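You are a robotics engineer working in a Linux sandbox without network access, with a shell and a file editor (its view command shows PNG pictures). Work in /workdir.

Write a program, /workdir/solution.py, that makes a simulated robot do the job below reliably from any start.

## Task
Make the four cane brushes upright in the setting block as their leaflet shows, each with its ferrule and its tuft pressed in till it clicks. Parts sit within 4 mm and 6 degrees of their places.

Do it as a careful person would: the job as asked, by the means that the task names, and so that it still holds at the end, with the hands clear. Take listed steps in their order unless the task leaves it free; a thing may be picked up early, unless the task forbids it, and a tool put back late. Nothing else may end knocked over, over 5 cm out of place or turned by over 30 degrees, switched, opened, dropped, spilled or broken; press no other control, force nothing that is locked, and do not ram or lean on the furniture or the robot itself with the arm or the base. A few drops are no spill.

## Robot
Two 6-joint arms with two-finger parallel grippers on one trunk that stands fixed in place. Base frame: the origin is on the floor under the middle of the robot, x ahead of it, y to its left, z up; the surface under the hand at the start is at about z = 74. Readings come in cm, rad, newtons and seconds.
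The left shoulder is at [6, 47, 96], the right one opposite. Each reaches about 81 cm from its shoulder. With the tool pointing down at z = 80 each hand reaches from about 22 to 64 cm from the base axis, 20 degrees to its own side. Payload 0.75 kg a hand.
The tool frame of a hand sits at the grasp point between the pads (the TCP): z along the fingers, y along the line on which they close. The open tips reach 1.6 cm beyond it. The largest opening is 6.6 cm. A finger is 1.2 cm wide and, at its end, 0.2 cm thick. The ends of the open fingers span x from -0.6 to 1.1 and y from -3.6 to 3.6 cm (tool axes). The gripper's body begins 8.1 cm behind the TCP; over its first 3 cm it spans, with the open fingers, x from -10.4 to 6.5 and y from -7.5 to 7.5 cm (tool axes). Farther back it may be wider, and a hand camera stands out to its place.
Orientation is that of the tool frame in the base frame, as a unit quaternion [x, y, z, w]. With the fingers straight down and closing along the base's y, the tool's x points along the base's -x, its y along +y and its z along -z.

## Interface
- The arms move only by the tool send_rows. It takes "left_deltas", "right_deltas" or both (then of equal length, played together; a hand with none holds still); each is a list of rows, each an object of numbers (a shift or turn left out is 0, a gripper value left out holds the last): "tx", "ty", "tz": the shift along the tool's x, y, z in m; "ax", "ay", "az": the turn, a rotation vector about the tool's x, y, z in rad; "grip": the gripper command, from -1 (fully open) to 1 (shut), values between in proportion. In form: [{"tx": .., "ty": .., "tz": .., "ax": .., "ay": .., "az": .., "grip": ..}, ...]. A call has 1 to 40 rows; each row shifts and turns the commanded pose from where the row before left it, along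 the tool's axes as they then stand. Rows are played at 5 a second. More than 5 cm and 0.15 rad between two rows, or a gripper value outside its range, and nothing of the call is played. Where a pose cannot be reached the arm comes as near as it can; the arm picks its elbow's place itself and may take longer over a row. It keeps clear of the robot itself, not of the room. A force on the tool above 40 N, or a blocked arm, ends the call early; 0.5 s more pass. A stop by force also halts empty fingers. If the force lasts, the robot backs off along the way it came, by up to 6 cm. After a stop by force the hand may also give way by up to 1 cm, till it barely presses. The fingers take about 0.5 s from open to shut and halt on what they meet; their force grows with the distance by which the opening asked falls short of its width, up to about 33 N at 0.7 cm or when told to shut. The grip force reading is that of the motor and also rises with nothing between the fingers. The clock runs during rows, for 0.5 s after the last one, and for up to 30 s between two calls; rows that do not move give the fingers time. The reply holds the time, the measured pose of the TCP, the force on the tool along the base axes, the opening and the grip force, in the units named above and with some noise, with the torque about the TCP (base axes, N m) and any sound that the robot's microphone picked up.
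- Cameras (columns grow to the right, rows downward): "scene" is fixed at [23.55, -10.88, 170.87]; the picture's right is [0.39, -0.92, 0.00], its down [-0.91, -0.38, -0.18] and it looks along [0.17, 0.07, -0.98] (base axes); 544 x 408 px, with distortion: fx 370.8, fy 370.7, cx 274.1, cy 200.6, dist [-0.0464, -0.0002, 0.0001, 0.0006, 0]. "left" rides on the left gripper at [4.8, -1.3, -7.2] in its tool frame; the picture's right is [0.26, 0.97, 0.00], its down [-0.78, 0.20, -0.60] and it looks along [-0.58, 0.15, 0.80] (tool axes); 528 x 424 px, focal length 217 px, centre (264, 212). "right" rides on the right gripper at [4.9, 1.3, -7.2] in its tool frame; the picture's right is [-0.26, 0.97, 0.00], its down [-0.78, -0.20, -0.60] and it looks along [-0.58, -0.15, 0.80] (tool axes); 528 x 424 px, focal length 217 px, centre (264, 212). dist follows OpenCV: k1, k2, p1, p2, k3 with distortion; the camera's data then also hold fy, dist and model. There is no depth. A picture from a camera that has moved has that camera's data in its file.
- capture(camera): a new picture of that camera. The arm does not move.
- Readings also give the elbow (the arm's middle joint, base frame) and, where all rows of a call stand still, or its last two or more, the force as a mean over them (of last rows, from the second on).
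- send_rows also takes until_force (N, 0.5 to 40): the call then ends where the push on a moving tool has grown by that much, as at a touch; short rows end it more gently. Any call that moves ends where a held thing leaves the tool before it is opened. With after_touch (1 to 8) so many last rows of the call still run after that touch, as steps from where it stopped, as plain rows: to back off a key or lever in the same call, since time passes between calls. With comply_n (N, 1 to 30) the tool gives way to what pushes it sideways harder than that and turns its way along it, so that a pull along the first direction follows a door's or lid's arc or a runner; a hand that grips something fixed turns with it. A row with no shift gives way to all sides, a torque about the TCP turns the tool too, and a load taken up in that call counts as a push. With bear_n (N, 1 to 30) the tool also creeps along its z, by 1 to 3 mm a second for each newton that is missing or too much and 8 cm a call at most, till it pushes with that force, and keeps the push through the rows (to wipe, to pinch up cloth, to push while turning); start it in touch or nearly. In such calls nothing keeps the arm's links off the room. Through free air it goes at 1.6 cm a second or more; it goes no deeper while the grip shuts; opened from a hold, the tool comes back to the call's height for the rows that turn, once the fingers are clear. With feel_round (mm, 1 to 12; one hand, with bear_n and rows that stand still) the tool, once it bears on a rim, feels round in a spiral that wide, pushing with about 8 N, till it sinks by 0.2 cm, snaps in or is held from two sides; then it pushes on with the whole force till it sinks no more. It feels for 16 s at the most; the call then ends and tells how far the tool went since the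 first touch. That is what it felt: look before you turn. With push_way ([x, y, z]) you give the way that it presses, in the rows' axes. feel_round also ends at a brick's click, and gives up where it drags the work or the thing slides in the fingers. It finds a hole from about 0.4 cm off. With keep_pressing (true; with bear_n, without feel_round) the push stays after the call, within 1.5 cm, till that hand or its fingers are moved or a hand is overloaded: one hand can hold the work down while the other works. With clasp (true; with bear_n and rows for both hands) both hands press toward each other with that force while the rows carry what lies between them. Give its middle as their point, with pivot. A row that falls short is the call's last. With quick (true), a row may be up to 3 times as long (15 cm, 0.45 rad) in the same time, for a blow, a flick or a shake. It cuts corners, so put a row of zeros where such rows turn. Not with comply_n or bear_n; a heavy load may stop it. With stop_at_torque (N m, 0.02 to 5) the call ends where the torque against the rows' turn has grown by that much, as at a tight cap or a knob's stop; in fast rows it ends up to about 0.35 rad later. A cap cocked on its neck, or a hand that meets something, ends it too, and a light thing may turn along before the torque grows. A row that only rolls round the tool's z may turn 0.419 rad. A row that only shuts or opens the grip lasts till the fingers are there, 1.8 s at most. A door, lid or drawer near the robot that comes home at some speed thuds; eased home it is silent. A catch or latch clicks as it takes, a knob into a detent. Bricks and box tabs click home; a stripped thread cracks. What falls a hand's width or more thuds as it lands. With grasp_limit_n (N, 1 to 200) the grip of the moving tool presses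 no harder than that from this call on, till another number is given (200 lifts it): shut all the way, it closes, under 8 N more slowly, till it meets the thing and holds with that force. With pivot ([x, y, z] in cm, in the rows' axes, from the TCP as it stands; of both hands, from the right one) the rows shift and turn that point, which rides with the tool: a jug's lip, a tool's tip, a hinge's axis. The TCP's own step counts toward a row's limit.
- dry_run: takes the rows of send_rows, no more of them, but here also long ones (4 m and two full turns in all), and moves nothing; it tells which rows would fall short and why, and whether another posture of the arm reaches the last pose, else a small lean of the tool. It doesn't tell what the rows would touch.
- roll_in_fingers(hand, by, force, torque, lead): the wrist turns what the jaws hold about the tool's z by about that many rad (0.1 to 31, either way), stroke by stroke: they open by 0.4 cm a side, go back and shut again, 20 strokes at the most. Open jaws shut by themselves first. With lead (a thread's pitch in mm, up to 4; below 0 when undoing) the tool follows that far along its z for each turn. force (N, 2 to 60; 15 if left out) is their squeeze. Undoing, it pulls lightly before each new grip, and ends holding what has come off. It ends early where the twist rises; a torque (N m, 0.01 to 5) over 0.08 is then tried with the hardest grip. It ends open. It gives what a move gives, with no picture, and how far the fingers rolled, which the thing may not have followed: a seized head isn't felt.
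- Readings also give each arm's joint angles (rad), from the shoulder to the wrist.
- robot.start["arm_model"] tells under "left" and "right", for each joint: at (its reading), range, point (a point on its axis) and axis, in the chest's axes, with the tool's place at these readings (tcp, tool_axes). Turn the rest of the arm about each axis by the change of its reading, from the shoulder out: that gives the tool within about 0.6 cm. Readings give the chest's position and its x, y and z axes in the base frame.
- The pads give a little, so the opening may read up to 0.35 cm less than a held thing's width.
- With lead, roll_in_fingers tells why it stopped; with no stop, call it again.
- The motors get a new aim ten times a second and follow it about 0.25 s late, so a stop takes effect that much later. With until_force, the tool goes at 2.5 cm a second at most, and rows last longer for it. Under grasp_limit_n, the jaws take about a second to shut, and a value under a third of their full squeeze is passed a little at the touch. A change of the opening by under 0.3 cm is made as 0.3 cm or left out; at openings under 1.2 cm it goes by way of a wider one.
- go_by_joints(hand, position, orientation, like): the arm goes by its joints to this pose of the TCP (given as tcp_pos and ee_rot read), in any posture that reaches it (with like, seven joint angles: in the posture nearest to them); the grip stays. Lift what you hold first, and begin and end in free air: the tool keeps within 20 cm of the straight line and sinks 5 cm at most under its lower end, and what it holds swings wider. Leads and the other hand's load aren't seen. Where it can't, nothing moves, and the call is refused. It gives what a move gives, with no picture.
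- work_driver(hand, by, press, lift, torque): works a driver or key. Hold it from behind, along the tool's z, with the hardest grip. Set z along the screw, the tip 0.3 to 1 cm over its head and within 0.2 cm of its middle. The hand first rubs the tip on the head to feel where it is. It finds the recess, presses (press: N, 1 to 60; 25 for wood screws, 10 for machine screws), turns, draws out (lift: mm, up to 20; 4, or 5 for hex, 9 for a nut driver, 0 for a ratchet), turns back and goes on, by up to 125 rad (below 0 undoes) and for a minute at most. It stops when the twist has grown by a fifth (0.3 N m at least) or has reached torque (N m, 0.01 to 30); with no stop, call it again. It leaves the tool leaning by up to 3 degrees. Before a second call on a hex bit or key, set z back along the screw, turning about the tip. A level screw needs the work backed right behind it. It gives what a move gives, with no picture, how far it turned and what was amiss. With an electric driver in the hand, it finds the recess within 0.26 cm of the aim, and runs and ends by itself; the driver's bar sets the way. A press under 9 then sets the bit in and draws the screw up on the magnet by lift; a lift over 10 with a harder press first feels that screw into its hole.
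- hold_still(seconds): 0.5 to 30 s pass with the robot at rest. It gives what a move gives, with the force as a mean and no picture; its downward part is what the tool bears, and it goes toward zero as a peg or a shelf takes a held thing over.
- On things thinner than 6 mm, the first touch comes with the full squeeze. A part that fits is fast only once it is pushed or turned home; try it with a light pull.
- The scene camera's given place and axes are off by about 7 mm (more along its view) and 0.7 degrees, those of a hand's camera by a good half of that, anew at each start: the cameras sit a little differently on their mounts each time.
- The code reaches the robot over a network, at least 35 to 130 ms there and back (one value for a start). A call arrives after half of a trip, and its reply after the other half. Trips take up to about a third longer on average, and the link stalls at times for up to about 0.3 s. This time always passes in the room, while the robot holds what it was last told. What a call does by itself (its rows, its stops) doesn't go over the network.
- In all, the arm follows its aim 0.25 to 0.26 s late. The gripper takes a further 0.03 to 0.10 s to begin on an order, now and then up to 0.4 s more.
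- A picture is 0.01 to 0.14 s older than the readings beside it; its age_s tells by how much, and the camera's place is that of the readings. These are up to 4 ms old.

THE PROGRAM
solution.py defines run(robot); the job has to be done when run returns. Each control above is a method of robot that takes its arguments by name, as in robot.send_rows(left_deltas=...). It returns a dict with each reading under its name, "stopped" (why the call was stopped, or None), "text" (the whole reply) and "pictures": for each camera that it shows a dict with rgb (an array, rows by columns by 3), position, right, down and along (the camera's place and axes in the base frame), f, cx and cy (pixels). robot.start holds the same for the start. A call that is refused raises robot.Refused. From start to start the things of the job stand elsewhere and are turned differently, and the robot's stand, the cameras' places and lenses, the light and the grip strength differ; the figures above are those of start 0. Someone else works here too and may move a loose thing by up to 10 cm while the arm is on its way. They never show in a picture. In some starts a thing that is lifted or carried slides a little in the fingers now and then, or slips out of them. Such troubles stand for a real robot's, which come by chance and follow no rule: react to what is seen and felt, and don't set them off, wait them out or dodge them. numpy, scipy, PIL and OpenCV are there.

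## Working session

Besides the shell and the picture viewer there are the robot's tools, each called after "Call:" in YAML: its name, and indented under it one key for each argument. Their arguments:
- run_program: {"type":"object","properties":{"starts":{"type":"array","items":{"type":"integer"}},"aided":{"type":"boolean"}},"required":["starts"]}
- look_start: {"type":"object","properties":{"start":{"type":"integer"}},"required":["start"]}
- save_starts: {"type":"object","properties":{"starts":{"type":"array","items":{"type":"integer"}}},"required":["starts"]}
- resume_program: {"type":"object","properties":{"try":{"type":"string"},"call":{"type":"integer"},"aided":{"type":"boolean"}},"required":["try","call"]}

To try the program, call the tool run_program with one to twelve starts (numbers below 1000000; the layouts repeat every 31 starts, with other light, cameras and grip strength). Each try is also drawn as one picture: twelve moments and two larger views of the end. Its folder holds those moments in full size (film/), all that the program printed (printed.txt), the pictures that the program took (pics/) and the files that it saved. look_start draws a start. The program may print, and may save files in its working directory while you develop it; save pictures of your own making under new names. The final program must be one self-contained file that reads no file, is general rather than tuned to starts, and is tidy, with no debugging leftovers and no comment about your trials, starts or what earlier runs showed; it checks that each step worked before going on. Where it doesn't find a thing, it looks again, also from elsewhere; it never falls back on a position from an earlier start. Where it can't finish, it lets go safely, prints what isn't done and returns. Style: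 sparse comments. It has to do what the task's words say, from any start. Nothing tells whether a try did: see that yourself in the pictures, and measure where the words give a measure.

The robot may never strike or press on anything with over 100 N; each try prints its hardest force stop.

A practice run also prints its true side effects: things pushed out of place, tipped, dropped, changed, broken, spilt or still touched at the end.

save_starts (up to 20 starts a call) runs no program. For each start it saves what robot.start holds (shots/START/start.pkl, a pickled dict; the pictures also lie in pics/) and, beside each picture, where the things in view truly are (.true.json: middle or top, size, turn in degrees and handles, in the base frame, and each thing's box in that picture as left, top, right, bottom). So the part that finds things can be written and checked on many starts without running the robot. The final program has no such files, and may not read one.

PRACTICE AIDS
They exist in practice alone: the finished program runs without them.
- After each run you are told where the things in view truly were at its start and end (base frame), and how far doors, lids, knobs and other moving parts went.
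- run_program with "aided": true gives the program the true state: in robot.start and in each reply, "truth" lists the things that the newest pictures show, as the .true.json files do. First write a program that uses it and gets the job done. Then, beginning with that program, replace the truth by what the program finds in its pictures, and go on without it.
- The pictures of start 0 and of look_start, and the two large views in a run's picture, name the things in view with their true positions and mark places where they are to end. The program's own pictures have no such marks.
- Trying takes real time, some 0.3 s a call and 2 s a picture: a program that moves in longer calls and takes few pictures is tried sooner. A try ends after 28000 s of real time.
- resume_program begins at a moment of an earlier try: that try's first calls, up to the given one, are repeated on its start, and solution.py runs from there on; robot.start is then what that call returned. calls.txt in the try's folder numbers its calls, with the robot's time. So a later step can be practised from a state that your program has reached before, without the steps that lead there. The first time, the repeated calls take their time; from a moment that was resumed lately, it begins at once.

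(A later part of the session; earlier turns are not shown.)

```bash
cd /workdir; cat src/b_vision.py
```

```text
# ---------------------------------------------------------------- pictures

def camera_pose(picture):
    axes = np.array([picture["right"], picture["down"], picture["along"]], float).T
    return pose(Rotation.from_matrix(axes).as_matrix(), picture["position"])


def sample(image, uv):
    uv = np.asarray(uv, np.float32)
    flat = uv.reshape(-1, 2)
    rows = np.pad(flat, ((0, -len(flat) % 512), (0, 0))).reshape(-1, 512, 2)
    out = cv2.remap(image, rows, None, cv2.INTER_LINEAR)
    return out.reshape(-1, *image.shape[2:])[:len(flat)].reshape(uv.shape[:-1] + image.shape[2:])


def likeness(tones, paints):
    """From 0 to 1: how well each tone fits its paint."""
    z = (tones - paints[..., :3]) / paints[..., 3:]
    return 1 / (1 + ((z * z).sum(-1) / 8) ** 2)


class View:
    """A picture with the pose T of its camera in the room; grey is the table's colour for that camera."""

    def __init__(self, picture, T=None, grey=150):
        self.T = camera_pose(picture) if T is None else T
        self.f = np.array([picture["f"], picture.get("fy", picture["f"])], np.float32)
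        self.centre = np.array([picture["cx"], picture["cy"]], np.float32)
        self.k1 = float(picture["dist"][0]) if "dist" in picture else 0.0
        self.image = cv2.GaussianBlur(np.asarray(picture["rgb"], np.float32), (0, 0), 0.6) * np.float32(150 / grey)
        r, g, b = np.log((self.image + 15) / 165).transpose(2, 0, 1)
        self.tones = np.dstack([(r + g + b) / 3, r - g, (r + g) / 2 - b])
        self.free = np.pad(np.ones(np.subtract(self.image.shape[:2], 8), np.float32), 4)
        self.fields = {}

    @property
    def eye(self):
        return self.T[:3, 3]

    def project(self, points):
        points = carry(inv(self.T), points)
        xy = points[..., :2] / np.maximum(points[..., 2:], 0.01)
        if self.k1:
            xy = xy * (1 + self.k1 * np.minimum((xy * xy).sum(-1, keepdims=True), 2))
        return self.centre + self.f * xy

    def on_level(self, uv, z):
        """Where the rays through these pixels meet the height z."""
        rays = np.c_[(uv - self.centre) / self.f, np.ones(len(uv))] @ self.T[:3, :3].T
        return self.eye + rays * (z - self.eye[2]) / np.minimum(rays[:, 2:], -1e-3)

    def hide_fingers(self, tool, gap):
        for corners in finger_corners(gap):
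            uv = self.project(carry(tool, corners))
            far = [uv[2] + 600 * unit(uv[3] - uv[2]), uv[1] + 600 * unit(uv[0] - uv[1])]
            cv2.fillPoly(self.free, [np.int32(np.round([uv[1], uv[2], *far]))], 0)

    def without(self, points):
        """The same view with all that these points span blanked out."""
        view = copy.copy(self)
        view.free, view.fields = self.free.copy(), {}
        cv2.fillConvexPoly(view.free, cv2.convexHull(np.int32(np.clip(self.project(points), -9999, 9999))), 0)
        return view

    def shows(self, uv):
        return sample(self.free, uv) > 0.99

    def field(self, blur):
        """Edge directions as doubled angles, with their contrast levelled."""
        if not self.fields:
            g = np.log(self.image + 12)
            gx, gy = cv2.Sobel(g, -1, 1, 0) / 8, cv2.Sobel(g, -1, 0, 1) / 8
            a, b, c = (gx * gx).sum(2), (gy * gy).sum(2), (gx * gy).sum(2)
            level = a + b + 0.002 + 0.5 * cv2.GaussianBlur(a + b, (0, 0), 2.5)
            clear = cv2.erode(self.free, np.ones((5, 5), np.uint8))
            self.fields[0] = np.dstack([a - b, 2 * c]) * (clear / level)[..., None]
        if blur not in self.fields:
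            self.fields[blur] = cv2.GaussianBlur(self.fields[0], (0, 0), blur) * np.float32(np.hypot(1, blur / 1.2))
        return self.fields[blur]

    def edges(self, uv, normals, reach, paints):
        """How far the nearest strong edge lies along each normal, and the trust in it.

        With paints, an edge counts only if it has that paint behind it and another in front.
        """
        t = np.arange(-reach - 3, reach + 3.01, 0.5)
        across = uv[:, None] + normals[:, None] * t[:, None]
        profile = sample(self.image, across)
        g = np.linalg.norm(profile[:, 6:-4] - profile[:, 4:-6], axis=2)
        t = t[5:-5]
        trust = np.clip((g - 2.5) / 6, 0, 1) * self.shows(across[:, 3:-7])
        trust[:, 1:-1] *= (g[:, 1:-1] >= g[:, :-2]) & (g[:, 1:-1] > g[:, 2:])
        trust[:, [0, -1]] = 0
        if paints is None:
            trust *= self.shows(across[:, 10:])
        else:
            like = likeness(sample(self.tones, across), paints[:, None])
            trust *= np.clip(2.5 * (like[:, :-10] - 0.7 * like[:, 10:]), 0, 1)
        i = np.clip((g * trust * np.exp(-0.5 * (t / reach) ** 2)).argmax(1), 1, len(t) - 2)
        k = np.arange(len(i))
        a, b, c = g[k, i - 1], g[k, i], g[k, i + 1]
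        return t[i] + 0.25 * np.clip((a - c) / np.minimum(a - 2 * b + c, -1e-6), -1, 1), trust[k, i]


def anneal(score, count):
    """Random search, coarse to fine, for the best of six parameters that are each known to within 1."""
    rng = np.random.default_rng(0)
    X = rng.normal(size=(count, 6))
    X[0] = 0
    for blur, step in ((1, 0.3), (1, 0.2), (0.5, 0.12), (0.5, 0.08), (0.25, 0.04), (0.25, 0.02), (0.25, 0)):
        value = score(X, blur) - 0.002 * (X * X).sum(1)
        best = X[np.argsort(-value)[:30]]
        X = np.vstack([best, best[rng.integers(30, size=count // 3)] + step * rng.normal(size=(count // 3, 6))])
    return best[0]


class Fit:
    """The pose of a model in one or more views, near a guess.

    spread holds the guess's uncertainty as turns (rad) and shifts along the axes of the frame about;
    search is the coarseness in pixels of a first random search. Gives T, count (the outline's points
    that lie on edges), support (their share of those in sight) and information.
    """

    def __init__(self, views, model, guess, spread, about=None, search=None, reaches=(4, 3, 2, 2), tries=2400):
        about = guess if about is None else about
        spread = np.asarray(spread, float)
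        local = inv(about) @ guess

        def moved(X):
            steps = np.tile(np.eye(4), (len(X), 1, 1))
            steps[:, :3, :3] = Rotation.from_rotvec(X[:, :3] * spread[:3]).as_matrix()
            steps[:, :3, 3] = X[:, 3:] * spread[3:]
            return about @ steps @ local

        x = np.zeros(6)
        if search:
            x = anneal(lambda X, blur: sum(model.score(view, moved(X), max(1.0, blur * search)) for view in views), tries)
        self.T = moved(x[None])[0]
        for reach in reaches:
            poses = moved(x + 1e-3 * np.eye(7, 6, -1))
            rows, self.traces = [], []
            for view in views:
                outlines = [model.outline(carry(inv(T), view.eye), carry(inv(guess), view.eye)) for T in poses]
                uv, *nudged = (view.project(carry(T, o[0])) for T, o in zip(poses, outlines))
                points, tangents, paints = outlines[0]
                normals = unit(view.project(carry(poses[0], points + 1e-3 * tangents)) - uv)[:, ::-1] * [1, -1]
                J = ((np.array(nudged) - uv) * normals).sum(2).T / 1e-3
                rows.append(np.c_[J, np.array(view.edges(uv, normals, reach, paints)).T, view.shows(uv - normals)])
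                self.traces.append(uv)
            rows = np.vstack(rows)
            J, (offset, trust, in_sight) = rows[:, :6], rows[:, 6:].T
            step = np.zeros(6)
            for _ in range(8):
                weight = trust / (1 + ((offset - J @ step) / (0.35 * reach)) ** 2) ** 2
                H = J.T @ (J * weight[:, None])
                step = np.linalg.solve(4 * H + np.eye(6), 4 * J.T @ (weight * offset) - x)
            x = x + step
            self.T, self.x, self.weight = moved(x[None])[0], x, weight
            self.count = float(weight.sum())
            self.support = self.count / max(in_sight.sum(), 1)
            self.information = H / np.outer(spread, spread)


# ---------------------------------------------------------------- what things look like

def line(a, b, n):
    a, b = np.asarray(a, float), np.asarray(b, float)
    return a + ((np.arange(n) + 0.5) / n)[:, None] * (b - a), np.tile(unit(b - a), (n, 1))


def loop(corners, counts):
    return [line(corners[i], corners[(i + 1) % 4], counts[i % 2]) for i in range(4)]


def level_box(x0, x1, y0, y1, z, counts):
    return loop([(x0, y1, z), (x0, y0, z), (x1, y0, z), (x1, y1, z)], counts)


class Edges:
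    """A thing known by sharp edges that are fixed on it."""

    def __init__(self, pieces):
        self.points, self.tangents = (np.vstack(column) for column in zip(*pieces))

    def outline(self, eye, judge):
        return self.points, self.tangents, None

    def score(self, view, poses, blur):
        points, tangents = (a[::1 + len(a) // 160] for a in (self.points, self.tangents))
        uv, on = (view.project(p @ poses[:, :3, :3].transpose(0, 2, 1) + poses[:, None, :3, 3])
                  for p in (points, points + 0.02 * tangents))
        F, dx, dy = sample(view.field(blur), uv), *(on - uv).transpose(2, 0, 1)
        agree = (F[..., 0] * (dy * dy - dx * dx) - 2 * F[..., 1] * dx * dy) / (dx * dx + dy * dy + 1e-12)
        return np.clip(agree, -0.3, 0.9).mean(-1)


def block_edges():
    pieces = level_box(-3.2, 3.2, -13, 13, 0, (40, 12))
    spokes = np.array([heading(a) for a in np.arange(16) * 22.5])
    for y in HOLES:
        pieces.append((spokes * 0.865 + [0, y, 0], np.cross(UP, spokes)))
        pieces += level_box(-2.81, -1.59, y - 1.21, y + 1.21, 0.03, (6, 4))
    pieces += loop([(-3.23, 5.5, -0.62), (-3.23, -5.5, -0.62), (-3.23, -5.5, -2.17), (-3.23, 5.5, -2.17)], (14, 3))
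    pieces.append(line((-3.2, 13, -2.78), (-3.2, -13, -2.78), 16))
    return Edges(pieces)


BLOCK = block_edges()
FINGER_EDGE = np.array([(-1.96, 0.523, -3.77), (-0.07, 0.011, 1.56), (0.92, 0.059, 1.68), (1.49, 1.406, -1.27)])


def finger_corners(gap):
    return [(FINGER_EDGE + [0, gap / 2, 0]) * [1, side, 1] for side in (1, -1)]


def finger_edges(gap):
    return Edges([line(c[i], c[i + 1], n) for c in finger_corners(gap) for i, n in enumerate((30, 5, 24))])


@functools.lru_cache(None)
def hand_points(gap):
    """Points all over the fingers, the gripper's body and the wrist, in the tool's frame."""
    def slab(xs, ys, z, step):
        grid = [np.linspace(a, b, int(abs(b - a) / step) + 2) for a, b in (xs, ys)]
        return np.array([(x, y, z) for x in grid[0] for y in grid[1]])
    finger = np.vstack([slab((-0.07 - 0.355 * d, 0.92 + 0.2 * d), (gap / 2 + 0.09 * d, gap / 2 + 0.2 + 0.42 * d), 1.65 - d, 1)
                        for d in (0, 0.7, 1.5, 2.5, 3.5, 5, 6.5, 8, 9.7)])
    body = [slab((-10.4, 6.5), (-7.5, 7.5), z, 1.5) for z in (-8.1, -11.1)]
    wrist = [slab((-5, 6.5), (-5, 5), z, 2) for z in (-14, -17, -20, -23)]
    return np.vstack([finger, finger * [1, -1, 1], *body, *wrist])


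# Brightness, redness and yellowness as logarithms relative to the table, then the spread of each.
PAINTS = {
    "copper": (-0.72, 0.47, 0.66, 0.35, 0.07, 0.14),
    "green": (-0.4, 0.06, 0.40, 0.40, 0.045, 0.10),
    "pale": (-0.35, 0.12, 0.30, 0.45, 0.035, 0.08),
    "red": (-1.1, 0.97, 0.58, 0.45, 0.16, 0.12),
    "blue": (-0.9, -0.3, -0.64, 0.45, 0.10, 0.15),
    "black": (-1.45, 0.04, 0.04, 0.28, 0.04, 0.06),
    "white": (-0.1, 0.05, 0.13, 0.30, 0.025, 0.04),
    "collar": (-0.48, 0.18, 0.44, 0.20, 0.03, 0.06),
    "stem": (-0.45, 0.2, 0.48, 0.30, 0.03, 0.06),
    "bore": (-1.3, 0.15, 0.35, 0.30, 0.12, 0.20),
    "flax": (-0.75, 0.2, 0.75, 0.28, 0.04, 0.14),
    "iris": (-0.95, -0.2, 0.32, 0.35, 0.07, 0.10),
    "pine": (-0.95, 0.54, 0.73, 0.28, 0.09, 0.13),
    "coconut": (-1.28, 0.22, 0.28, 0.22, 0.06, 0.10),
}


class Turned:
    """A round thing, known by its painted bands (s0, r0, s1, r1, paint, points) from foot to top.

    rims are its ends and the seams between bands: (s, outward, r, rounding, paint, points). bore is the radius of
    a dark opening in the top; its near edge then stands in for the top's outline.
    """

    def __init__(self, bands, rims, bore=0):
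        self.bands, self.rims, self.bore = bands, rims, bore
        rows = [(s0 + (s1 - s0) * k, r0 + (r1 - r0) * k, *PAINTS[paint])
                for s0, r0, s1, r1, paint, n in bands for k in (np.arange(n // 3 + 1) + 0.5) / (n // 3 + 1)]
        self.rungs = np.array(rows)

    def outline(self, eye, judge):
        """Points, tangents (clockwise) and paints of the outline; the eye called judge decides which arcs show."""
        d = max(np.hypot(eye[0], eye[1]), 1e-3)
        e = np.array([eye[0], eye[1], 0]) / d
        f = np.array([-e[1], e[0], 0])
        pieces = []
        for s0, r0, s1, r1, paint, n in self.bands:
            w = np.arccos(np.clip((r0 + (r1 - r0) / (s1 - s0) * (eye[2] - s0)) / d, -1, 1))
            for side in (1, -1):
                u = e * np.cos(w) + side * f * np.sin(w)
                points, tangents = line(UP * s0 + u * r0, UP * s1 + u * r1, n)
                pieces.append((points, -side * tangents, np.tile(PAINTS[paint], (n, 1))))
        for s, outward, r, rounding, paint, n in self.rims:
            t = ((np.arange(n)[:, None] + 0.5) / n * 2 - 1) * 1.3
            if self.bore and outward > 0 and judge[2] > s:
                r, rounding, t = self.bore, 0, 0.8 * t
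            elif outward * (judge[2] - s) > 0 and not 0 < s < self.bands[-1][2]:
                t += np.pi
            s -= outward * rounding
            points = UP * s + (r - rounding) * (e * np.cos(t) + f * np.sin(t))
            tangents = outward * np.sign(np.cos(t)) * (f * np.cos(t) - e * np.sin(t))
            points += rounding * unit(np.cross(tangents, points - eye))
            pieces.append((points, tangents, np.tile(PAINTS[paint], (n, 1))))
        return [np.vstack(column) for column in zip(*pieces)]

    def score(self, view, poses, blur, unseen=0.2):
        """From 0 to 1: how much of each paint lies just inside the outline and not just outside."""
        feet, axes = poses[:, None, :3, 3], poses[:, None, :3, 2]
        s, r, paints = self.rungs[:, :1], self.rungs[:, 1:2], self.rungs[:, 2:]
        rays = feet + axes * s.mean() - view.eye
        margin = (0.7 + 1.3 * blur) * np.linalg.norm(rays, axis=2, keepdims=True) / view.f[0]
        rays = unit(rays)
        sideways = unit(np.cross(axes, rays))
        front, upward, along = np.cross(axes, sideways), np.cross(rays, sideways), (axes * rays).sum(2, keepdims=True)
        inset = np.maximum(r - margin, 0.3 * r)
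        inner = [feet + axes * s + side * sideways * inset + front * np.sqrt(r * r - inset ** 2) for side in (1, -1)]
        outer = [feet + axes * s + side * sideways * (r + margin) for side in (1, -1)]
        paints = [paints, paints]
        for at, outward, radius, _, paint, _ in self.rims:
            end = not 0 < at < self.bands[-1][2]
            rim = feet + axes * at + upward * radius * (outward * np.abs(along) if end else along)
            cap = 2 * radius * np.maximum(-outward * along, 0) * (end and radius > 0.5)
            inner += [rim - outward * upward * (np.minimum(margin, 0.5) + cap)] * 2
            outer += [rim + outward * upward * margin] * 2
            paints += [np.array([PAINTS[paint]])] * 2
        for side in (1, 1, -1, -1) if self.bore else ():
            top = feet + axes * self.rims[-1][0]
            inner.append(top + side * sideways * 0.4 * self.bore)
            outer.append(top + side * sideways * (self.bore + 0.15))
            paints.append(np.array([PAINTS["bore"]]))
        paints = np.vstack(paints)
        inner, outer = (view.project(np.concatenate(points, 1)) for points in (inner, outer))
        seen = view.shows(inner)
        inner, outer = (likeness(sample(view.tones, uv), paints) for uv in (inner, outer))
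        return np.where(seen, inner - 0.7 * outer, unseen).mean(1)

    def presence(self, view, T):
        """The score of what is in sight, and the share that is."""
        low, high = (self.score(view, T[None], 1.2, unseen)[0] for unseen in (0, 1))
        return low / max(1 - high + low, 0.05), 1 - high + low


def cane_model(colour, held=False):
    return Turned([(0.3, 0.82, 2.7, 0.82, "green", 14), (3.0, 0.97, 7.6, 0.97, colour, 10),
                   (7.95, 0.82, 8.35, 0.82, "green", 2), (8.75, 0.7, 10.0, 0.7, "pale", 10)],
                  [(0, -1, 0.8, 0.25, "green", 10), (2.76, -1, 0.95, 0.1, colour, 10), (7.8, 1, 0.93, 0.05, colour, 10),
                   (10.2, 1, 0.7, 0.1, "pale", 10)])


def ferrule_model(colour, held=False):
    rims = [(0, -1, 0.94, 0.08, "copper", 14), (1.8, 1, 0.94, 0.08, "copper", 8)]
    return Turned([(0.12, 0.94, 0.9 if held else 1.65, 0.94, "copper", 12)], rims, bore=0.77 * held)


def tuft_model(colour, held=False):
    bands = [(1.6, 0.86, 3.3, 0.86, "collar", 8), (3.8, 0.78, 7.0, 1.28, colour, 16)]
    rims = [(1.4, -1, 0.86, 0.2, "collar", 8), (3.45, -1, 0.72, 0, colour, 10)]
    if held:
        return Turned([(0.2, 0.38, 1.1, 0.38, "stem", 20)] + bands, rims + [(0, -1, 0.36, 0.15, "stem", 8)])
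    return Turned(bands, rims)


def socket_model(colour, capped):
    """The top of a cane that stands in the block."""
    bands = [(5.5, 0.98, 7.5, 0.98, colour, 4), (7.95, 0.83, 8.3, 0.83, "green", 2)]
    top = (8.6, 0.94, 10.0, 0.94, "copper", 14) if capped else (8.7, 0.7, 10.0, 0.7, "pale", 14)
    return Turned(bands + [top], [(10.2, 1, top[1], 0.1, "pale", 8)], bore=0.41)


class Shape:
    """A kind of part: its looks, its radii along its length, how it may rest and how it is taken and put in.

    entry is the way in as (tilt in degrees, shift toward the low side, depth of the foot); push is in newtons.
    """

    def __init__(self, name, model, stations, radii, standing, lying, hold, opening, depth, entry, leeway, push):
        self.name, self.model, self.stations, self.radii = name, model, stations, radii
        self.length, self.hold, self.opening = stations[-1], hold, opening
        self.depth, self.entry, self.leeway, self.push = depth, entry, leeway, push
        self.stances = [upright(UP * (TABLE + standing))] if standing is not None else []
        self.stances += [upright(UP * (TABLE + lying[0]), heading(yaw) + UP * lying[1]) for yaw in range(0, 360, 10)]
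        self.skin = np.array([UP * s + heading(a) * self.radius(s)
                              for s in np.linspace(0, self.length, 8) for a in range(0, 360, 45)])

    def radius(self, s):
        return np.interp(s, self.stations, self.radii)


CANE = Shape("cane", cane_model, (0, 2.8, 7.8, 10.2), (0.82, 0.95, 0.95, 0.7),
             standing=None, lying=(1.3, 0), hold=7.0, opening=3.8, depth=2.2, leeway=0.12, push=3,
             entry=[(0, 0, -0.4), (0, 0, -0.05), (0, 0, 0.3), (0, 0, 0.6), (0, 0, 0.9)])
FERRULE = Shape("ferrule", ferrule_model, (0, 1.8), (0.95, 0.95),
                standing=0, lying=(0.95, 0), hold=1.25, opening=3.8, depth=1.8, leeway=0.2, push=12,
                entry=[(32, 0.5, -0.4), (32, 0.35, -0.12), (32, 0.1, 0), (32, -0.08, 0.05), (23, -0.18, 0.16),
                       (15, -0.25, 0.32), (7, -0.3, 0.56), (0, -0.25, 0.9)])
TUFT = Shape("tuft", tuft_model, (0, 1.4, 3.6, 8.5), (0.4, 0.87, 0.87, 1.45),
             standing=0.8, lying=(0.75, 0.08), hold=2.5, opening=4.2, depth=1.4, leeway=0.1, push=33,
             entry=[(32, -0.12, -0.45), (32, -0.18, -0.15), (32, -0.2, 0.1), (25, -0.05, 0.2), (18, 0.1, 0.35),
                    (9, 0.15, 0.55), (0, 0.15, 0.85)])
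```

```bash
cd /workdir; cat src/c_arm.py
```

```text
# ---------------------------------------------------------------- arms

JOINTS = [0, 1, 3, 4, 5, 6]
ROW_KEYS = ("tx", "ty", "tz", "ax", "ay", "az")
WIDEST = 6.6
STIFFNESS = np.array([105, 195, 255, 45, 45, 15.0]) * 100
# Joint offsets, sag of three joints, turn and shift of the tool, shift of the arm's foot.
ERROR_SPREAD = np.array([0.02, 0.012, 0.012, 0.04, 0.04, 0.04, 0.006, 0.008, 0.008,
                         0.006, 0.006, 0.006, 0.1, 0.1, 0.1, 1.2, 1.2, 0.15])


class Arm:
    """One arm, commanded in joint space, with a fitted model of where its fingers truly are."""

    def __init__(self, robot, side):
        self.robot, self.side = robot, side
        start = robot.start
        model = start["arm_model"][side]
        chest = np.array(start["chest position"], float)
        self.zero = np.array(model["at"])[JOINTS]
        self.pivots = np.array(model["point"])[JOINTS] + chest
        self.axes = unit(np.array(model["axis"])[JOINTS])
        self.limits = np.array(model["range"])[JOINTS]
        self.tool = pose(Rotation.from_matrix(np.array(model["tool_axes"]).T).as_matrix(), model["tcp"] + chest)
        shoulder, elbow, wrist = self.pivots[[1, 2, 4]]
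        self.links = norm(elbow - shoulder), norm(wrist - elbow), norm(self.tool[:3, 3] - wrist)
        self.stretched = self.zero[2] - np.arccos(unit(elbow - shoulder) @ unit(wrist - elbow))
        T, J = self.chain(np.zeros(6))
        self.senses = np.sign([J[5, 0], *(J[3:, 3:] * T[:3, [2, 1, 2]]).sum(0)])
        self.errors = np.zeros(len(ERROR_SPREAD))
        self.sightings = []
        self.read(start)
        self.command = self.q.copy()
        self.grip = 1 - 2 * min(self.gap / WIDEST, 1)
        self.given_mount = inv(self.chain(self.q)[0]) @ camera_pose(start["pictures"][side])
        self.mount = self.given_mount
        self.grey = np.full(3, 150.0)
        self.part = self.held = self.taken = None

    def chain(self, q):
        """The tool's pose by the readings, and its Jacobian (shifts, then turns)."""
        R, t, pivots, axes = np.eye(3), np.zeros(3), np.empty((6, 3)), np.empty((6, 3))
        for i in range(6):
            pivots[i], axes[i] = R @ self.pivots[i] + t, R @ self.axes[i]
            R = R @ rot(self.axes[i] * (q[i] - self.zero[i]))
            t = pivots[i] - R @ self.pivots[i]
        T = pose(R, t) @ self.tool
        return T, np.vstack([np.cross(axes, T[:3, 3] - pivots).T, axes.T])

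    def true(self, q, errors=None):
        e = self.errors if errors is None else errors
        bent = q + e[:6]
        bent[[1, 2, 4]] += e[6:9] * self.chain(q)[1][2, [1, 2, 4]] / [50, 40, 20]
        T, J = self.chain(bent)
        return shifted(T @ pose(rot(e[9:12]), e[12:15]), e[15:18]), J

    @property
    def T(self):
        return self.true(self.q)[0]

    @property
    def trail(self):
        """How far the tool stands above its command."""
        return self.chain(self.q)[0][2, 3] - self.chain(self.command)[0][2, 3]

    def radial(self, point):
        return bearing(np.asarray(point, float) - self.pivots[0])

    def unchain(self, T, near):
        """The inverse of chain with the elbow up and the wrist as it is in near, or None."""
        upper, fore, hand = self.links
        v = carry(T, [0, 0, -hand]) - self.pivots[1]
        d = norm(v)
        if not 12 < d < upper + fore:
            return None
        bend = np.arccos((d * d - upper ** 2 - fore ** 2) / (2 * upper * fore))
        slope = np.arccos(v[2] / d) - np.arctan2(fore * np.sin(bend), upper + fore * np.cos(bend))
        arm = [self.senses[0] * np.arctan2(v[1], v[0]), slope - self.stretched, bend + self.stretched]
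        R = self.chain(np.r_[arm, 0, 0, 0])[0][:3, :3].T @ T[:3, :3]
        options = []
        for side in (1, -1):
            roll = np.arctan2(side * R[1, 2], side * R[0, 2])
            tip = side * np.arccos(np.clip(R[2, 2], -1, 1))
            rest = (rot(UP * roll) @ rot([0, tip, 0])).T @ R
            options.append(np.r_[arm, self.senses[1:] * [roll, tip, np.arctan2(rest[1, 0], rest[0, 0])]])
        return min(options, key=lambda q: norm(q - near))

    def posture(self, T, near=np.array([0, 0, 0, 0, 1.0, 0])):
        """Joint readings that put the fingers at T, or None."""
        plain = shifted(T @ inv(pose(rot(self.errors[9:12]), self.errors[12:15])), -self.errors[15:18])
        bent = self.unchain(plain, near)
        if bent is None:
            return None
        q = bent - self.errors[:6]
        q[[1, 2, 4]] -= self.errors[6:9] * self.chain(q)[1][2, [1, 2, 4]] / [50, 40, 20]
        inside = (q > self.limits[:, 0] + 0.03).all() and (q < self.limits[:, 1] - 0.03).all()
        return q if inside and q[2] > self.stretched + 0.15 else None

    def refine(self, T, weights):
        at, J = self.chain(self.q)
        miss = np.r_[T[:3, 3] - at[:3, 3], rotvec(T @ inv(at))]
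        W = np.repeat(weights, 3) ** -2.0
        self.q = self.q + np.linalg.solve(J.T @ (J * W[:, None]) + np.eye(6) / 0.001 ** 2, J.T @ (W * miss))

    def read(self, reply):
        self.reply = reply
        self.q = np.array(reply[self.side + "_joint angles"], float)[JOINTS]
        self.gap = reply[self.side + "_finger_gap"]
        R = Rotation.from_quat(reply[self.side + "_ee_rot"]).as_matrix()
        self.refine(pose(R, reply[self.side + "_tcp_pos"]), (0.005, 0.001))

    def look(self):
        picture = self.robot.capture(camera=self.side)["pictures"][self.side]
        self.refine(camera_pose(picture) @ inv(self.given_mount), (0.005, 0.0003))
        view = View(picture, self.T @ self.mount, self.grey)
        view.hide_fingers(self.T, self.gap)
        view.q = self.q.copy()
        return view

    def updated(self, views):
        for view in views:
            view.T = self.true(view.q)[0] @ self.mount
        return views

    def calibrate(self):
        """Finds how the camera shows the table's grey and, from the fingers in its picture, how it sits."""
        picture = self.robot.capture(camera=self.side)["pictures"][self.side]
        self.grey = np.median(picture["rgb"][20:150, 150:-150].reshape(-1, 3), 0)
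        view, fingers, fits = View(picture, self.given_mount, self.grey), finger_edges(self.gap), []
        spread = [0.003] * 3 + [0.45, 0.3, 0.45]
        for darkest in (75, 110):
            silhouette = copy.copy(view)
            silhouette.image, silhouette.fields = np.maximum(view.image, darkest), {}
            rough = Fit([silhouette], fingers, np.eye(4), spread, about=self.given_mount, search=8, reaches=(4,))
            fits.append(Fit([view], fingers, rough.T, spread, about=self.given_mount, reaches=(3, 2, 2)))
        fit = max(fits, key=lambda f: f.support)
        if fit.support > 0.7:
            self.mount = inv(fit.T) @ self.given_mount
        return fit.support > 0.7

    def learn(self, seen, landmark, information):
        """Refits the error model to one more sighting of a landmark; seen is its pose in the camera."""
        noise = np.linalg.inv(information + 1e-6 * np.eye(6)) + np.diag([0.0012] * 3 + [0.015] * 3) ** 2
        self.sightings = self.sightings[:5] + self.sightings[5:][-14:] + [
            (self.q.copy(), seen, landmark, np.linalg.cholesky(np.linalg.inv(noise)).T)]

        def misses(x):
            out = []
            for q, seen, landmark, scale in self.sightings:
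                D = inv(landmark) @ self.true(q, x * ERROR_SPREAD)[0] @ self.mount @ seen
                out.append(scale @ np.r_[cv2.Rodrigues(D[:3, :3])[0].ravel(), D[:3, 3]])
            return np.array(out)
        x = self.errors / ERROR_SPREAD
        miss = misses(x)
        J = np.stack([(misses(x + d) - miss) / 1e-3 for d in 1e-3 * np.eye(len(x))], -1)
        step, weight = np.zeros(len(x)), np.ones(len(miss))
        for _ in range(4):
            H = np.einsum("k,kia,kib->ab", weight, J, J) + np.eye(len(x))
            step = -np.linalg.solve(H, np.einsum("k,kia,ki->a", weight, J, miss) + x)
            weight = 1 / (1 + ((miss + J @ step) ** 2).sum(1) / 20)
        self.errors = (x + step) * ERROR_SPREAD

    # ---- motion

    def anchor(self, T):
        """Goes to T by the robot's own planner, after which the commanded pose is known."""
        q = self.posture(T)
        T = self.chain(q)[0]
        self.read(self.robot.go_by_joints(
            hand=self.side, position=T[:3, 3].tolist(), like=np.insert(q, 2, 0).tolist(),
            orientation=Rotation.from_matrix(T[:3, :3]).as_quat().tolist()))
        self.command = q

    def play(self, commands, speed=1.0, rest=0, **options):
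        """Takes the joints' command through these values; gives the robot's words."""
        rows, last = [], self.command
        at = self.chain(last)[0]
        for command in commands:
            J = self.chain((last + command) / 2)[1] @ (command - last)
            parts = max(norm(J[:3]) / 3, norm(J[3:]) / 0.11, np.abs(command - last).max() / 0.12) / speed
            for share in np.linspace(0, 1, int(parts) + 2)[1:]:
                to = self.chain(last + (command - last) * share)[0]
                step = inv(at) @ to
                rows.append(dict(zip(ROW_KEYS, np.r_[step[:3, 3] / 100, rotvec(step)].tolist()), grip=self.grip))
                at = to
            last = command
        rows += [{"grip": self.grip}] * rest
        self.command, heard = np.array(last), ""
        for i in range(0, len(rows), 40):
            reply = self.robot.send_rows(**{self.side + "_deltas": rows[i:i + 40]}, **options)
            self.read(reply)
            heard += reply["text"]
            if reply["stopped"]:
                self.command = self.q.copy()
                raise Trouble(f"the {self.side} arm {reply['stopped']}")
        if np.abs(self.command - self.q)[3:].max() > 0.5:
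            same = self.unchain(at, self.q)
            self.command = self.q.copy() if same is None else same
        return heard

    def lead(self, way, q):
        """How far the command has to lead each joint for it to move that way against its friction."""
        load = abs(self.chain(q)[1][2, 1]) / 65
        low = np.array([-4.5, -38 * load, -18, -3, -10, -5]) / 1000
        high = np.array([4.5, -10 * load, 5, 3, 1, 5]) / 1000
        return (low + high) / 2 + (high - low) / 2 * np.clip(way / 0.002, -1, 1)

    def follow(self, path, speed=1.0, rest=0):
        """Passes through these joint readings in free air."""
        commands, last = [], self.q
        for q in path:
            commands.append(q + self.lead(q - last, q))
            last = q
        self.play(commands, speed, rest)

    def line(self, start, T, step=2.5):
        """Joint readings on the straight way from the readings start to the pose T, or None."""
        at, path = self.true(start)[0], [start]
        turn, shift = rotvec(inv(at) @ T), T[:3, 3] - at[:3, 3]
        for share in np.linspace(0, 1, int(max(norm(shift), 25 * norm(turn)) / step) + 2)[1:]:
            q = self.posture(pose(at[:3, :3] @ rot(turn * share), at[:3, 3] + shift * share), path[-1])
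            if q is None or np.abs(q - path[-1]).max() > 0.7:
                return None
            path.append(q)
        return path[1:]

    def straight(self, T, speed=1.0, rest=0):
        path = self.line(self.q, T)
        if path is None:
            raise Trouble(f"out of the {self.side} arm's reach")
        self.follow(path, speed, rest)

    def glide(self, shift, roll=0.0, speed=0.14, rest=1):
        """Shifts the command and rolls it about the tool's z."""
        at, path = self.chain(self.command)[0], [self.command]
        for share in np.linspace(0, 1, int(max(norm(shift) / 1.6, abs(roll) / 0.2)) + 2)[1:]:
            path.append(self.unchain(shifted(at @ pose(rot(UP * roll * share)), shift * share), path[-1]))
            if path[-1] is None:
                raise Trouble(f"out of the {self.side} arm's reach")
        return self.play(path[1:], speed, rest)

    def descent(self, goal, keenness, outward=False):
        """A way down onto goal on which each big joint keeps turning one way against its friction.

        Gives the shift per cm of height, and as columns the shifts that those joints' progress makes.
        """
        q = self.posture(goal)
        if q is None:
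            raise Trouble(f"out of the {self.side} arm's reach")
        rates = np.linalg.inv(self.chain(q)[1])[:3, :3]
        falling = -rates[:, 2]
        senses = np.array([1, 1, -1 if outward or falling[2] < -0.004 else 1])
        wanted = senses * np.maximum(senses * falling, keenness * np.array([0.003, 0, 0.016]))
        level = np.linalg.solve(rates[::2, :2], (wanted - falling)[::2])
        return np.r_[-level, 1], np.linalg.inv(senses[:, None] * rates)

    def creep(self, point, target, progress, roll=0.0):
        """One step of a point of the tool toward target in which no big joint turns back."""
        step = target - carry(self.T @ pose(rot(UP * roll)), point)
        return self.glide(progress @ nnls(progress, step)[0], roll, 0.2 if roll else 0.14)

    def bearing_down(self, point):
        """What the joints' command needs on top for each newton with which a point of the tool is to push down."""
        at, J = self.true(self.q)
        return -(J[2] + np.cross(J[3:].T, at[:3, :3] @ point)[:, 2]) / STIFFNESS

    def jaws(self, gap):
        self.grip = float(np.clip(1 - 2 * gap / WIDEST, -1, 1))
        self.play([], rest=3)
```

```bash
cd /workdir; cat src/d_find.py src/e_plan.py
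```

```text
# ---------------------------------------------------------------- finding things

def find_block(view):
    """The setting block's pose by a search of the whole table, or None."""
    places = np.mgrid[30:80:1.25, -45:45:1.5].reshape(2, -1).T
    found = []
    for yaw in range(-60, 61, 5):
        poses = np.tile(pose(rot(UP * np.radians(yaw)), UP * BLOCK_TOP), (len(places), 1, 1))
        poses[:, :2, 3] = places
        scores = BLOCK.score(view, poses, max(2.0, 0.55 * view.f[0] / (view.eye[2] - TABLE)))
        found += [(scores[i], poses[i]) for i in np.argsort(-scores)[:3]]
    fits = [Fit([view], BLOCK, T, [0.01, 0.01, 0.05, 1, 1, 0.5], search=4, reaches=(2, 2))
            for _, T in sorted(found, key=lambda f: -f[0])[:8]]
    fit = max(fits, key=lambda f: f.count)
    dbg('find block', np.array([f.support for f in fits]), fit.count)
    if fit.support < 0.45 or fit.count < 100:
        return None
    return pose(rot(UP * np.radians(bearing(fit.T[:3, 0]))), [*fit.T[:2, 3], BLOCK_TOP])


def resting_spread(T, across, height):
    """How a part at rest may be off: it can turn on the table but hardly tilt."""
    return [0.012, 0.012, 0.06 if lean(T) > 45 else 1e-4, across, across, height]


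def hints(view, shape, model, allowed):
    """Scored poses in which this one view might show the part."""
    s0, _, s1, _, paint, _ = max(model.bands, key=lambda band: band[5])
    like = cv2.GaussianBlur(likeness(view.tones, np.float32(PAINTS[paint])), (0, 0), 1.2) * view.free
    seeds = np.argwhere(like[::2, ::2] > 0.4)[:, ::-1] * 2.0
    poses = []
    for stance in shape.stances:
        key = carry(stance, UP * (s0 + s1) / 2)
        places = view.on_level(seeds, key[2])
        places = places[np.linalg.norm(places - view.eye, axis=1) < 55]
        places = places[np.unique(np.round(places[:, :2] / 0.4) @ [1, 1e4], return_index=True)[1]]
        places = places[allowed(places)]
        poses.append(np.tile(stance, (len(places), 1, 1)))
        poses[-1][:, :3, 3] += places - key
    poses = np.concatenate(poses)
    if not len(poses):
        return []
    scores = np.concatenate([model.score(view, poses[i:i + 4000], 1.5) for i in range(0, len(poses), 4000)])
    return [(scores[i], poses[i]) for i in np.argsort(-scores)[:400] if scores[i] > 0.3]


def find_parts(views, shape, colour, allowed, most):
    """The best places for such a part, checked against all views: (score, pose), best first."""
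    model, middle, tried, found = shape.model(colour), UP * shape.length / 2, [], []
    for _, T in sorted((h for view in views for h in hints(view, shape, model, allowed)), key=lambda h: -h[0]):
        if len(tried) == 3 * most + 2:
            break
        if any(norm(carry(T, middle) - carry(P, middle)) < 1.6 and (lean(T) > 45) == (lean(P) > 45) for P in tried):
            continue
        tried.append(T)
        seeing = [v for v in views if v.shows(v.project(carry(T, shape.skin))).mean() > 0.7 and norm(v.eye - T[:3, 3]) < 60]
        if seeing:
            seeing.sort(key=lambda v: -model.score(v, T[None], 2.5)[0])
            T = Fit(seeing[:3], model, T, resting_spread(T, 0.4, 0.25 if shape is CANE else 0.1),
                    about=pose(None, carry(T, middle)), search=3, reaches=(), tries=450).T
            scores = sorted((model.score(v, T[None], 1.5)[0] for v in seeing), reverse=True)
            scores = (scores + [0.5 * scores[0]])[:max(2, len(scores) * 3 // 4)]
            found.append((np.mean(scores) - 0.04 * (lean(T) > 45), T))
    best = []
    for score, T in sorted(found, key=lambda f: -f[0]):
        if all(norm(carry(T, middle) - carry(P, middle)) > 1.7 for _, P in best):
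            best.append((score, T))
    return best


# ---------------------------------------------------------------- keeping clear

TIP = np.array([0.42, 0.0, 1.0])
HOVER = 5.0


class Part:
    def __init__(self, shape, colour, T):
        self.shape, self.colour, self.T = shape, colour, T
        self.model, self.fixed = shape.model(colour), False

    def __str__(self):
        return f"{self.colour} {self.shape.name}".strip()

    @property
    def middle(self):
        return carry(self.T, UP * self.shape.length / 2)

    def distance(self, points):
        x, y, s = carry(inv(self.T), points).T
        beyond = np.maximum(-s, s - self.shape.length)
        return np.hypot(np.maximum(np.hypot(x, y) - self.shape.radius(s), 0), np.maximum(beyond, 0))


def box_distance(points, T, half):
    return np.linalg.norm(np.maximum(np.abs(carry(inv(T), points)) - half, 0), axis=1)


def grip_on(s, pitch, roll=0):
    """The tool's pose in a part's frame when it holds the part s from its foot."""
    return placing(pointing(roll, pitch), TIP, UP * s)


def roll_for(tilt, held):
    """The roll about the tool's z that tilts a held part by so many degrees."""
    return 2 * np.arcsin(min(np.sin(np.radians(tilt) / 2) / np.hypot(*held[:2, 2]), 0.6))


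class Room:
    """What is known to stand on the table, and where the hands fit in between."""

    def __init__(self, arms):
        self.arms, self.block, self.parts, self.holder = arms, None, [], []

    def obstacles(self, arm, skip=None):
        """A function that gives the distances of points from each thing in the way of this arm."""
        other, = (a for a in self.arms if a is not arm)
        hand = cKDTree(carry(other.T, hand_points(round(other.gap, 1))))
        parts = [p for p in self.parts if p is not skip and p is not arm.part]

        def distances(points):
            x, y, z = carry(inv(self.block), points).T
            leaflet = np.maximum.reduce([4 + 0.25 * (z + 2.8) - x, z - 25, np.abs(y) - 32])
            rows = [points[:, 2] - TABLE, leaflet, hand.query(points, distance_upper_bound=12)[0] - 0.5,
                    box_distance(points, shifted(self.block, -1.4 * UP), (3.2, 13, 1.4))]
            rows += [box_distance(points, T, half) for T, half in self.holder]
            return np.array(rows + [p.distance(points) for p in parts])
        return distances

    def ease(self, arm, goal, gap, distances, near=None):
        """The cost of working with the tool at goal, and the posture for it."""
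        q = arm.posture(goal) if near is None else arm.posture(goal, near)
        if q is None or abs(q[4]) < 0.22:
            return np.inf, None
        above = arm.posture(shifted(goal, HOVER * UP), q)
        if above is None:
            return np.inf, None
        points = hand_points(gap)
        margins = 0.2 + 0.09 * np.linalg.norm(points - TIP, axis=1)
        crowding = (margins / np.maximum(distances(carry(goal, points)), 1e-3)).max(1)
        if crowding.max() > 2:
            return np.inf, None
        straight_wrist = min(abs(q[4]), abs(above[4])) if q[4] * above[4] > 0 else 0
        strain = np.maximum([(1 - min(q[2], above[2])) / 0.3, (0.6 - straight_wrist) / 0.2, (q[1] - 1.0) / 0.12], 0)
        return (crowding ** 2).sum() + (strain ** 2).sum() + 0.1 * (q[3] ** 2 + q[5] ** 2), q

    def best_turn(self, arm, frame, grip, gap, distances, tilt=0):
        """The easiest way round a part's axis for this grip: its cost and the tool's pose in the frame.

        With tilt, there must also be room to roll the part that far about its foot.
        """
        best, roll = (np.inf, None), roll_for(tilt, inv(grip))
        for turn in range(0, 360, 8):
            turned = pose(rot(UP * np.radians(turn))) @ grip
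            cost, q = self.ease(arm, frame @ turned, gap, distances)
            if tilt and cost < best[0]:
                rolled = placing((frame @ turned)[:3, :3] @ rot(UP * roll), inv(grip)[:3, 3], frame[:3, 3] + 2 * UP)
                cost += 0.5 * self.ease(arm, rolled, 1.8, distances, q)[0] + roll ** 2
            best = min(best, (cost, turned), key=lambda option: option[0])
        return best

    def route(self, arm, T, q=None):
        """Joint readings on a clear way to the pose T."""
        q = arm.posture(T) if q is None else q
        if q is None:
            raise Trouble(f"out of the {arm.side} arm's reach")
        distances, start = self.obstacles(arm), arm.T
        points = hand_points(round(arm.gap, 1))
        if arm.part:
            points = np.vstack([points, carry(arm.held, arm.part.shape.skin)])

        def way_out(at, posture, lift, draw):
            path = arm.line(posture, shifted(at, UP * lift - draw * heading(arm.radial(at[:3, 3]))))
            return path and [posture] + path

        def slack(path):
            poses = [arm.chain(p)[0] for p in path]
            clear = np.array([distances(carry(arm.true(p)[0], points)).min() for p in path])
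            ends = [np.array([norm(P[:3, 3] - poses[i][:3, 3]) for P in poses]) for i in (0, -1)]
            wanted = np.minimum.reduce([np.full(len(path), 3.0), clear[0] + 0.2 * ends[0], clear[-1] + 0.2 * ends[1]])
            return (clear - wanted).min()

        options = []
        for lifts in ((0, 0), (3, 0), (0, 4), (4, 4), (8, 0), (0, 8), (8, 8), (13, 4), (4, 13), (13, 13), (19, 19)):
            for draw in (0.1, 0.7):
                up, down = way_out(start, arm.q, lifts[0], draw * lifts[0]), way_out(T, q, lifts[1], draw * lifts[1])
                if up and down:
                    steps = int(np.abs(down[-1] - up[-1]) @ [25, 25, 18, 4, 8, 4] / 1.5) + 2
                    legs = [up, list(np.linspace(up[-1], down[-1], steps)), down[::-1]]
                    options.append((slack(sum(legs, [])), legs))
                    if options[-1][0] > -0.3:
                        return legs
        if options and max(o[0] for o in options) > -1.2:
            return max(options, key=lambda o: o[0])[1]
        raise Trouble(f"no clear way for the {arm.side} hand")

    def lookout(self, arm, point, toward, spans, slopes):
        """A pose from which the hand's camera sees the point beneath its fingers, looking about toward."""
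        distances, points, best = self.obstacles(arm), hand_points(round(arm.gap, 1)), (np.inf, None)
        for turn, span, slope, aside in itertools.product(range(-40, 41, 10), spans, slopes, (-20, 0, 20)):
            ray = heading(toward + turn) * np.cos(np.radians(slope)) - UP * np.sin(np.radians(slope))
            cost = (turn / 25) ** 2 + (span / spans[0]) ** 2 + ((slope - slopes[0]) / 20) ** 2 + (aside / 30) ** 2
            T = placing(pointing(toward + turn + aside, 78 - slope), arm.mount[:3, 3], point - span * ray)
            q = arm.posture(T) if cost < best[0] else None
            if q is not None and q[2] > 0.5:
                clear = distances(carry(T, points)).min()
                cost += (2.5 / max(clear - 1.5, 1e-3)) ** 2
                best = min(best, (cost, T), key=lambda o: o[0])
        if best[0] > 50:
            raise Trouble(f"the {arm.side} camera finds no place to look from")
        return best[1]
```

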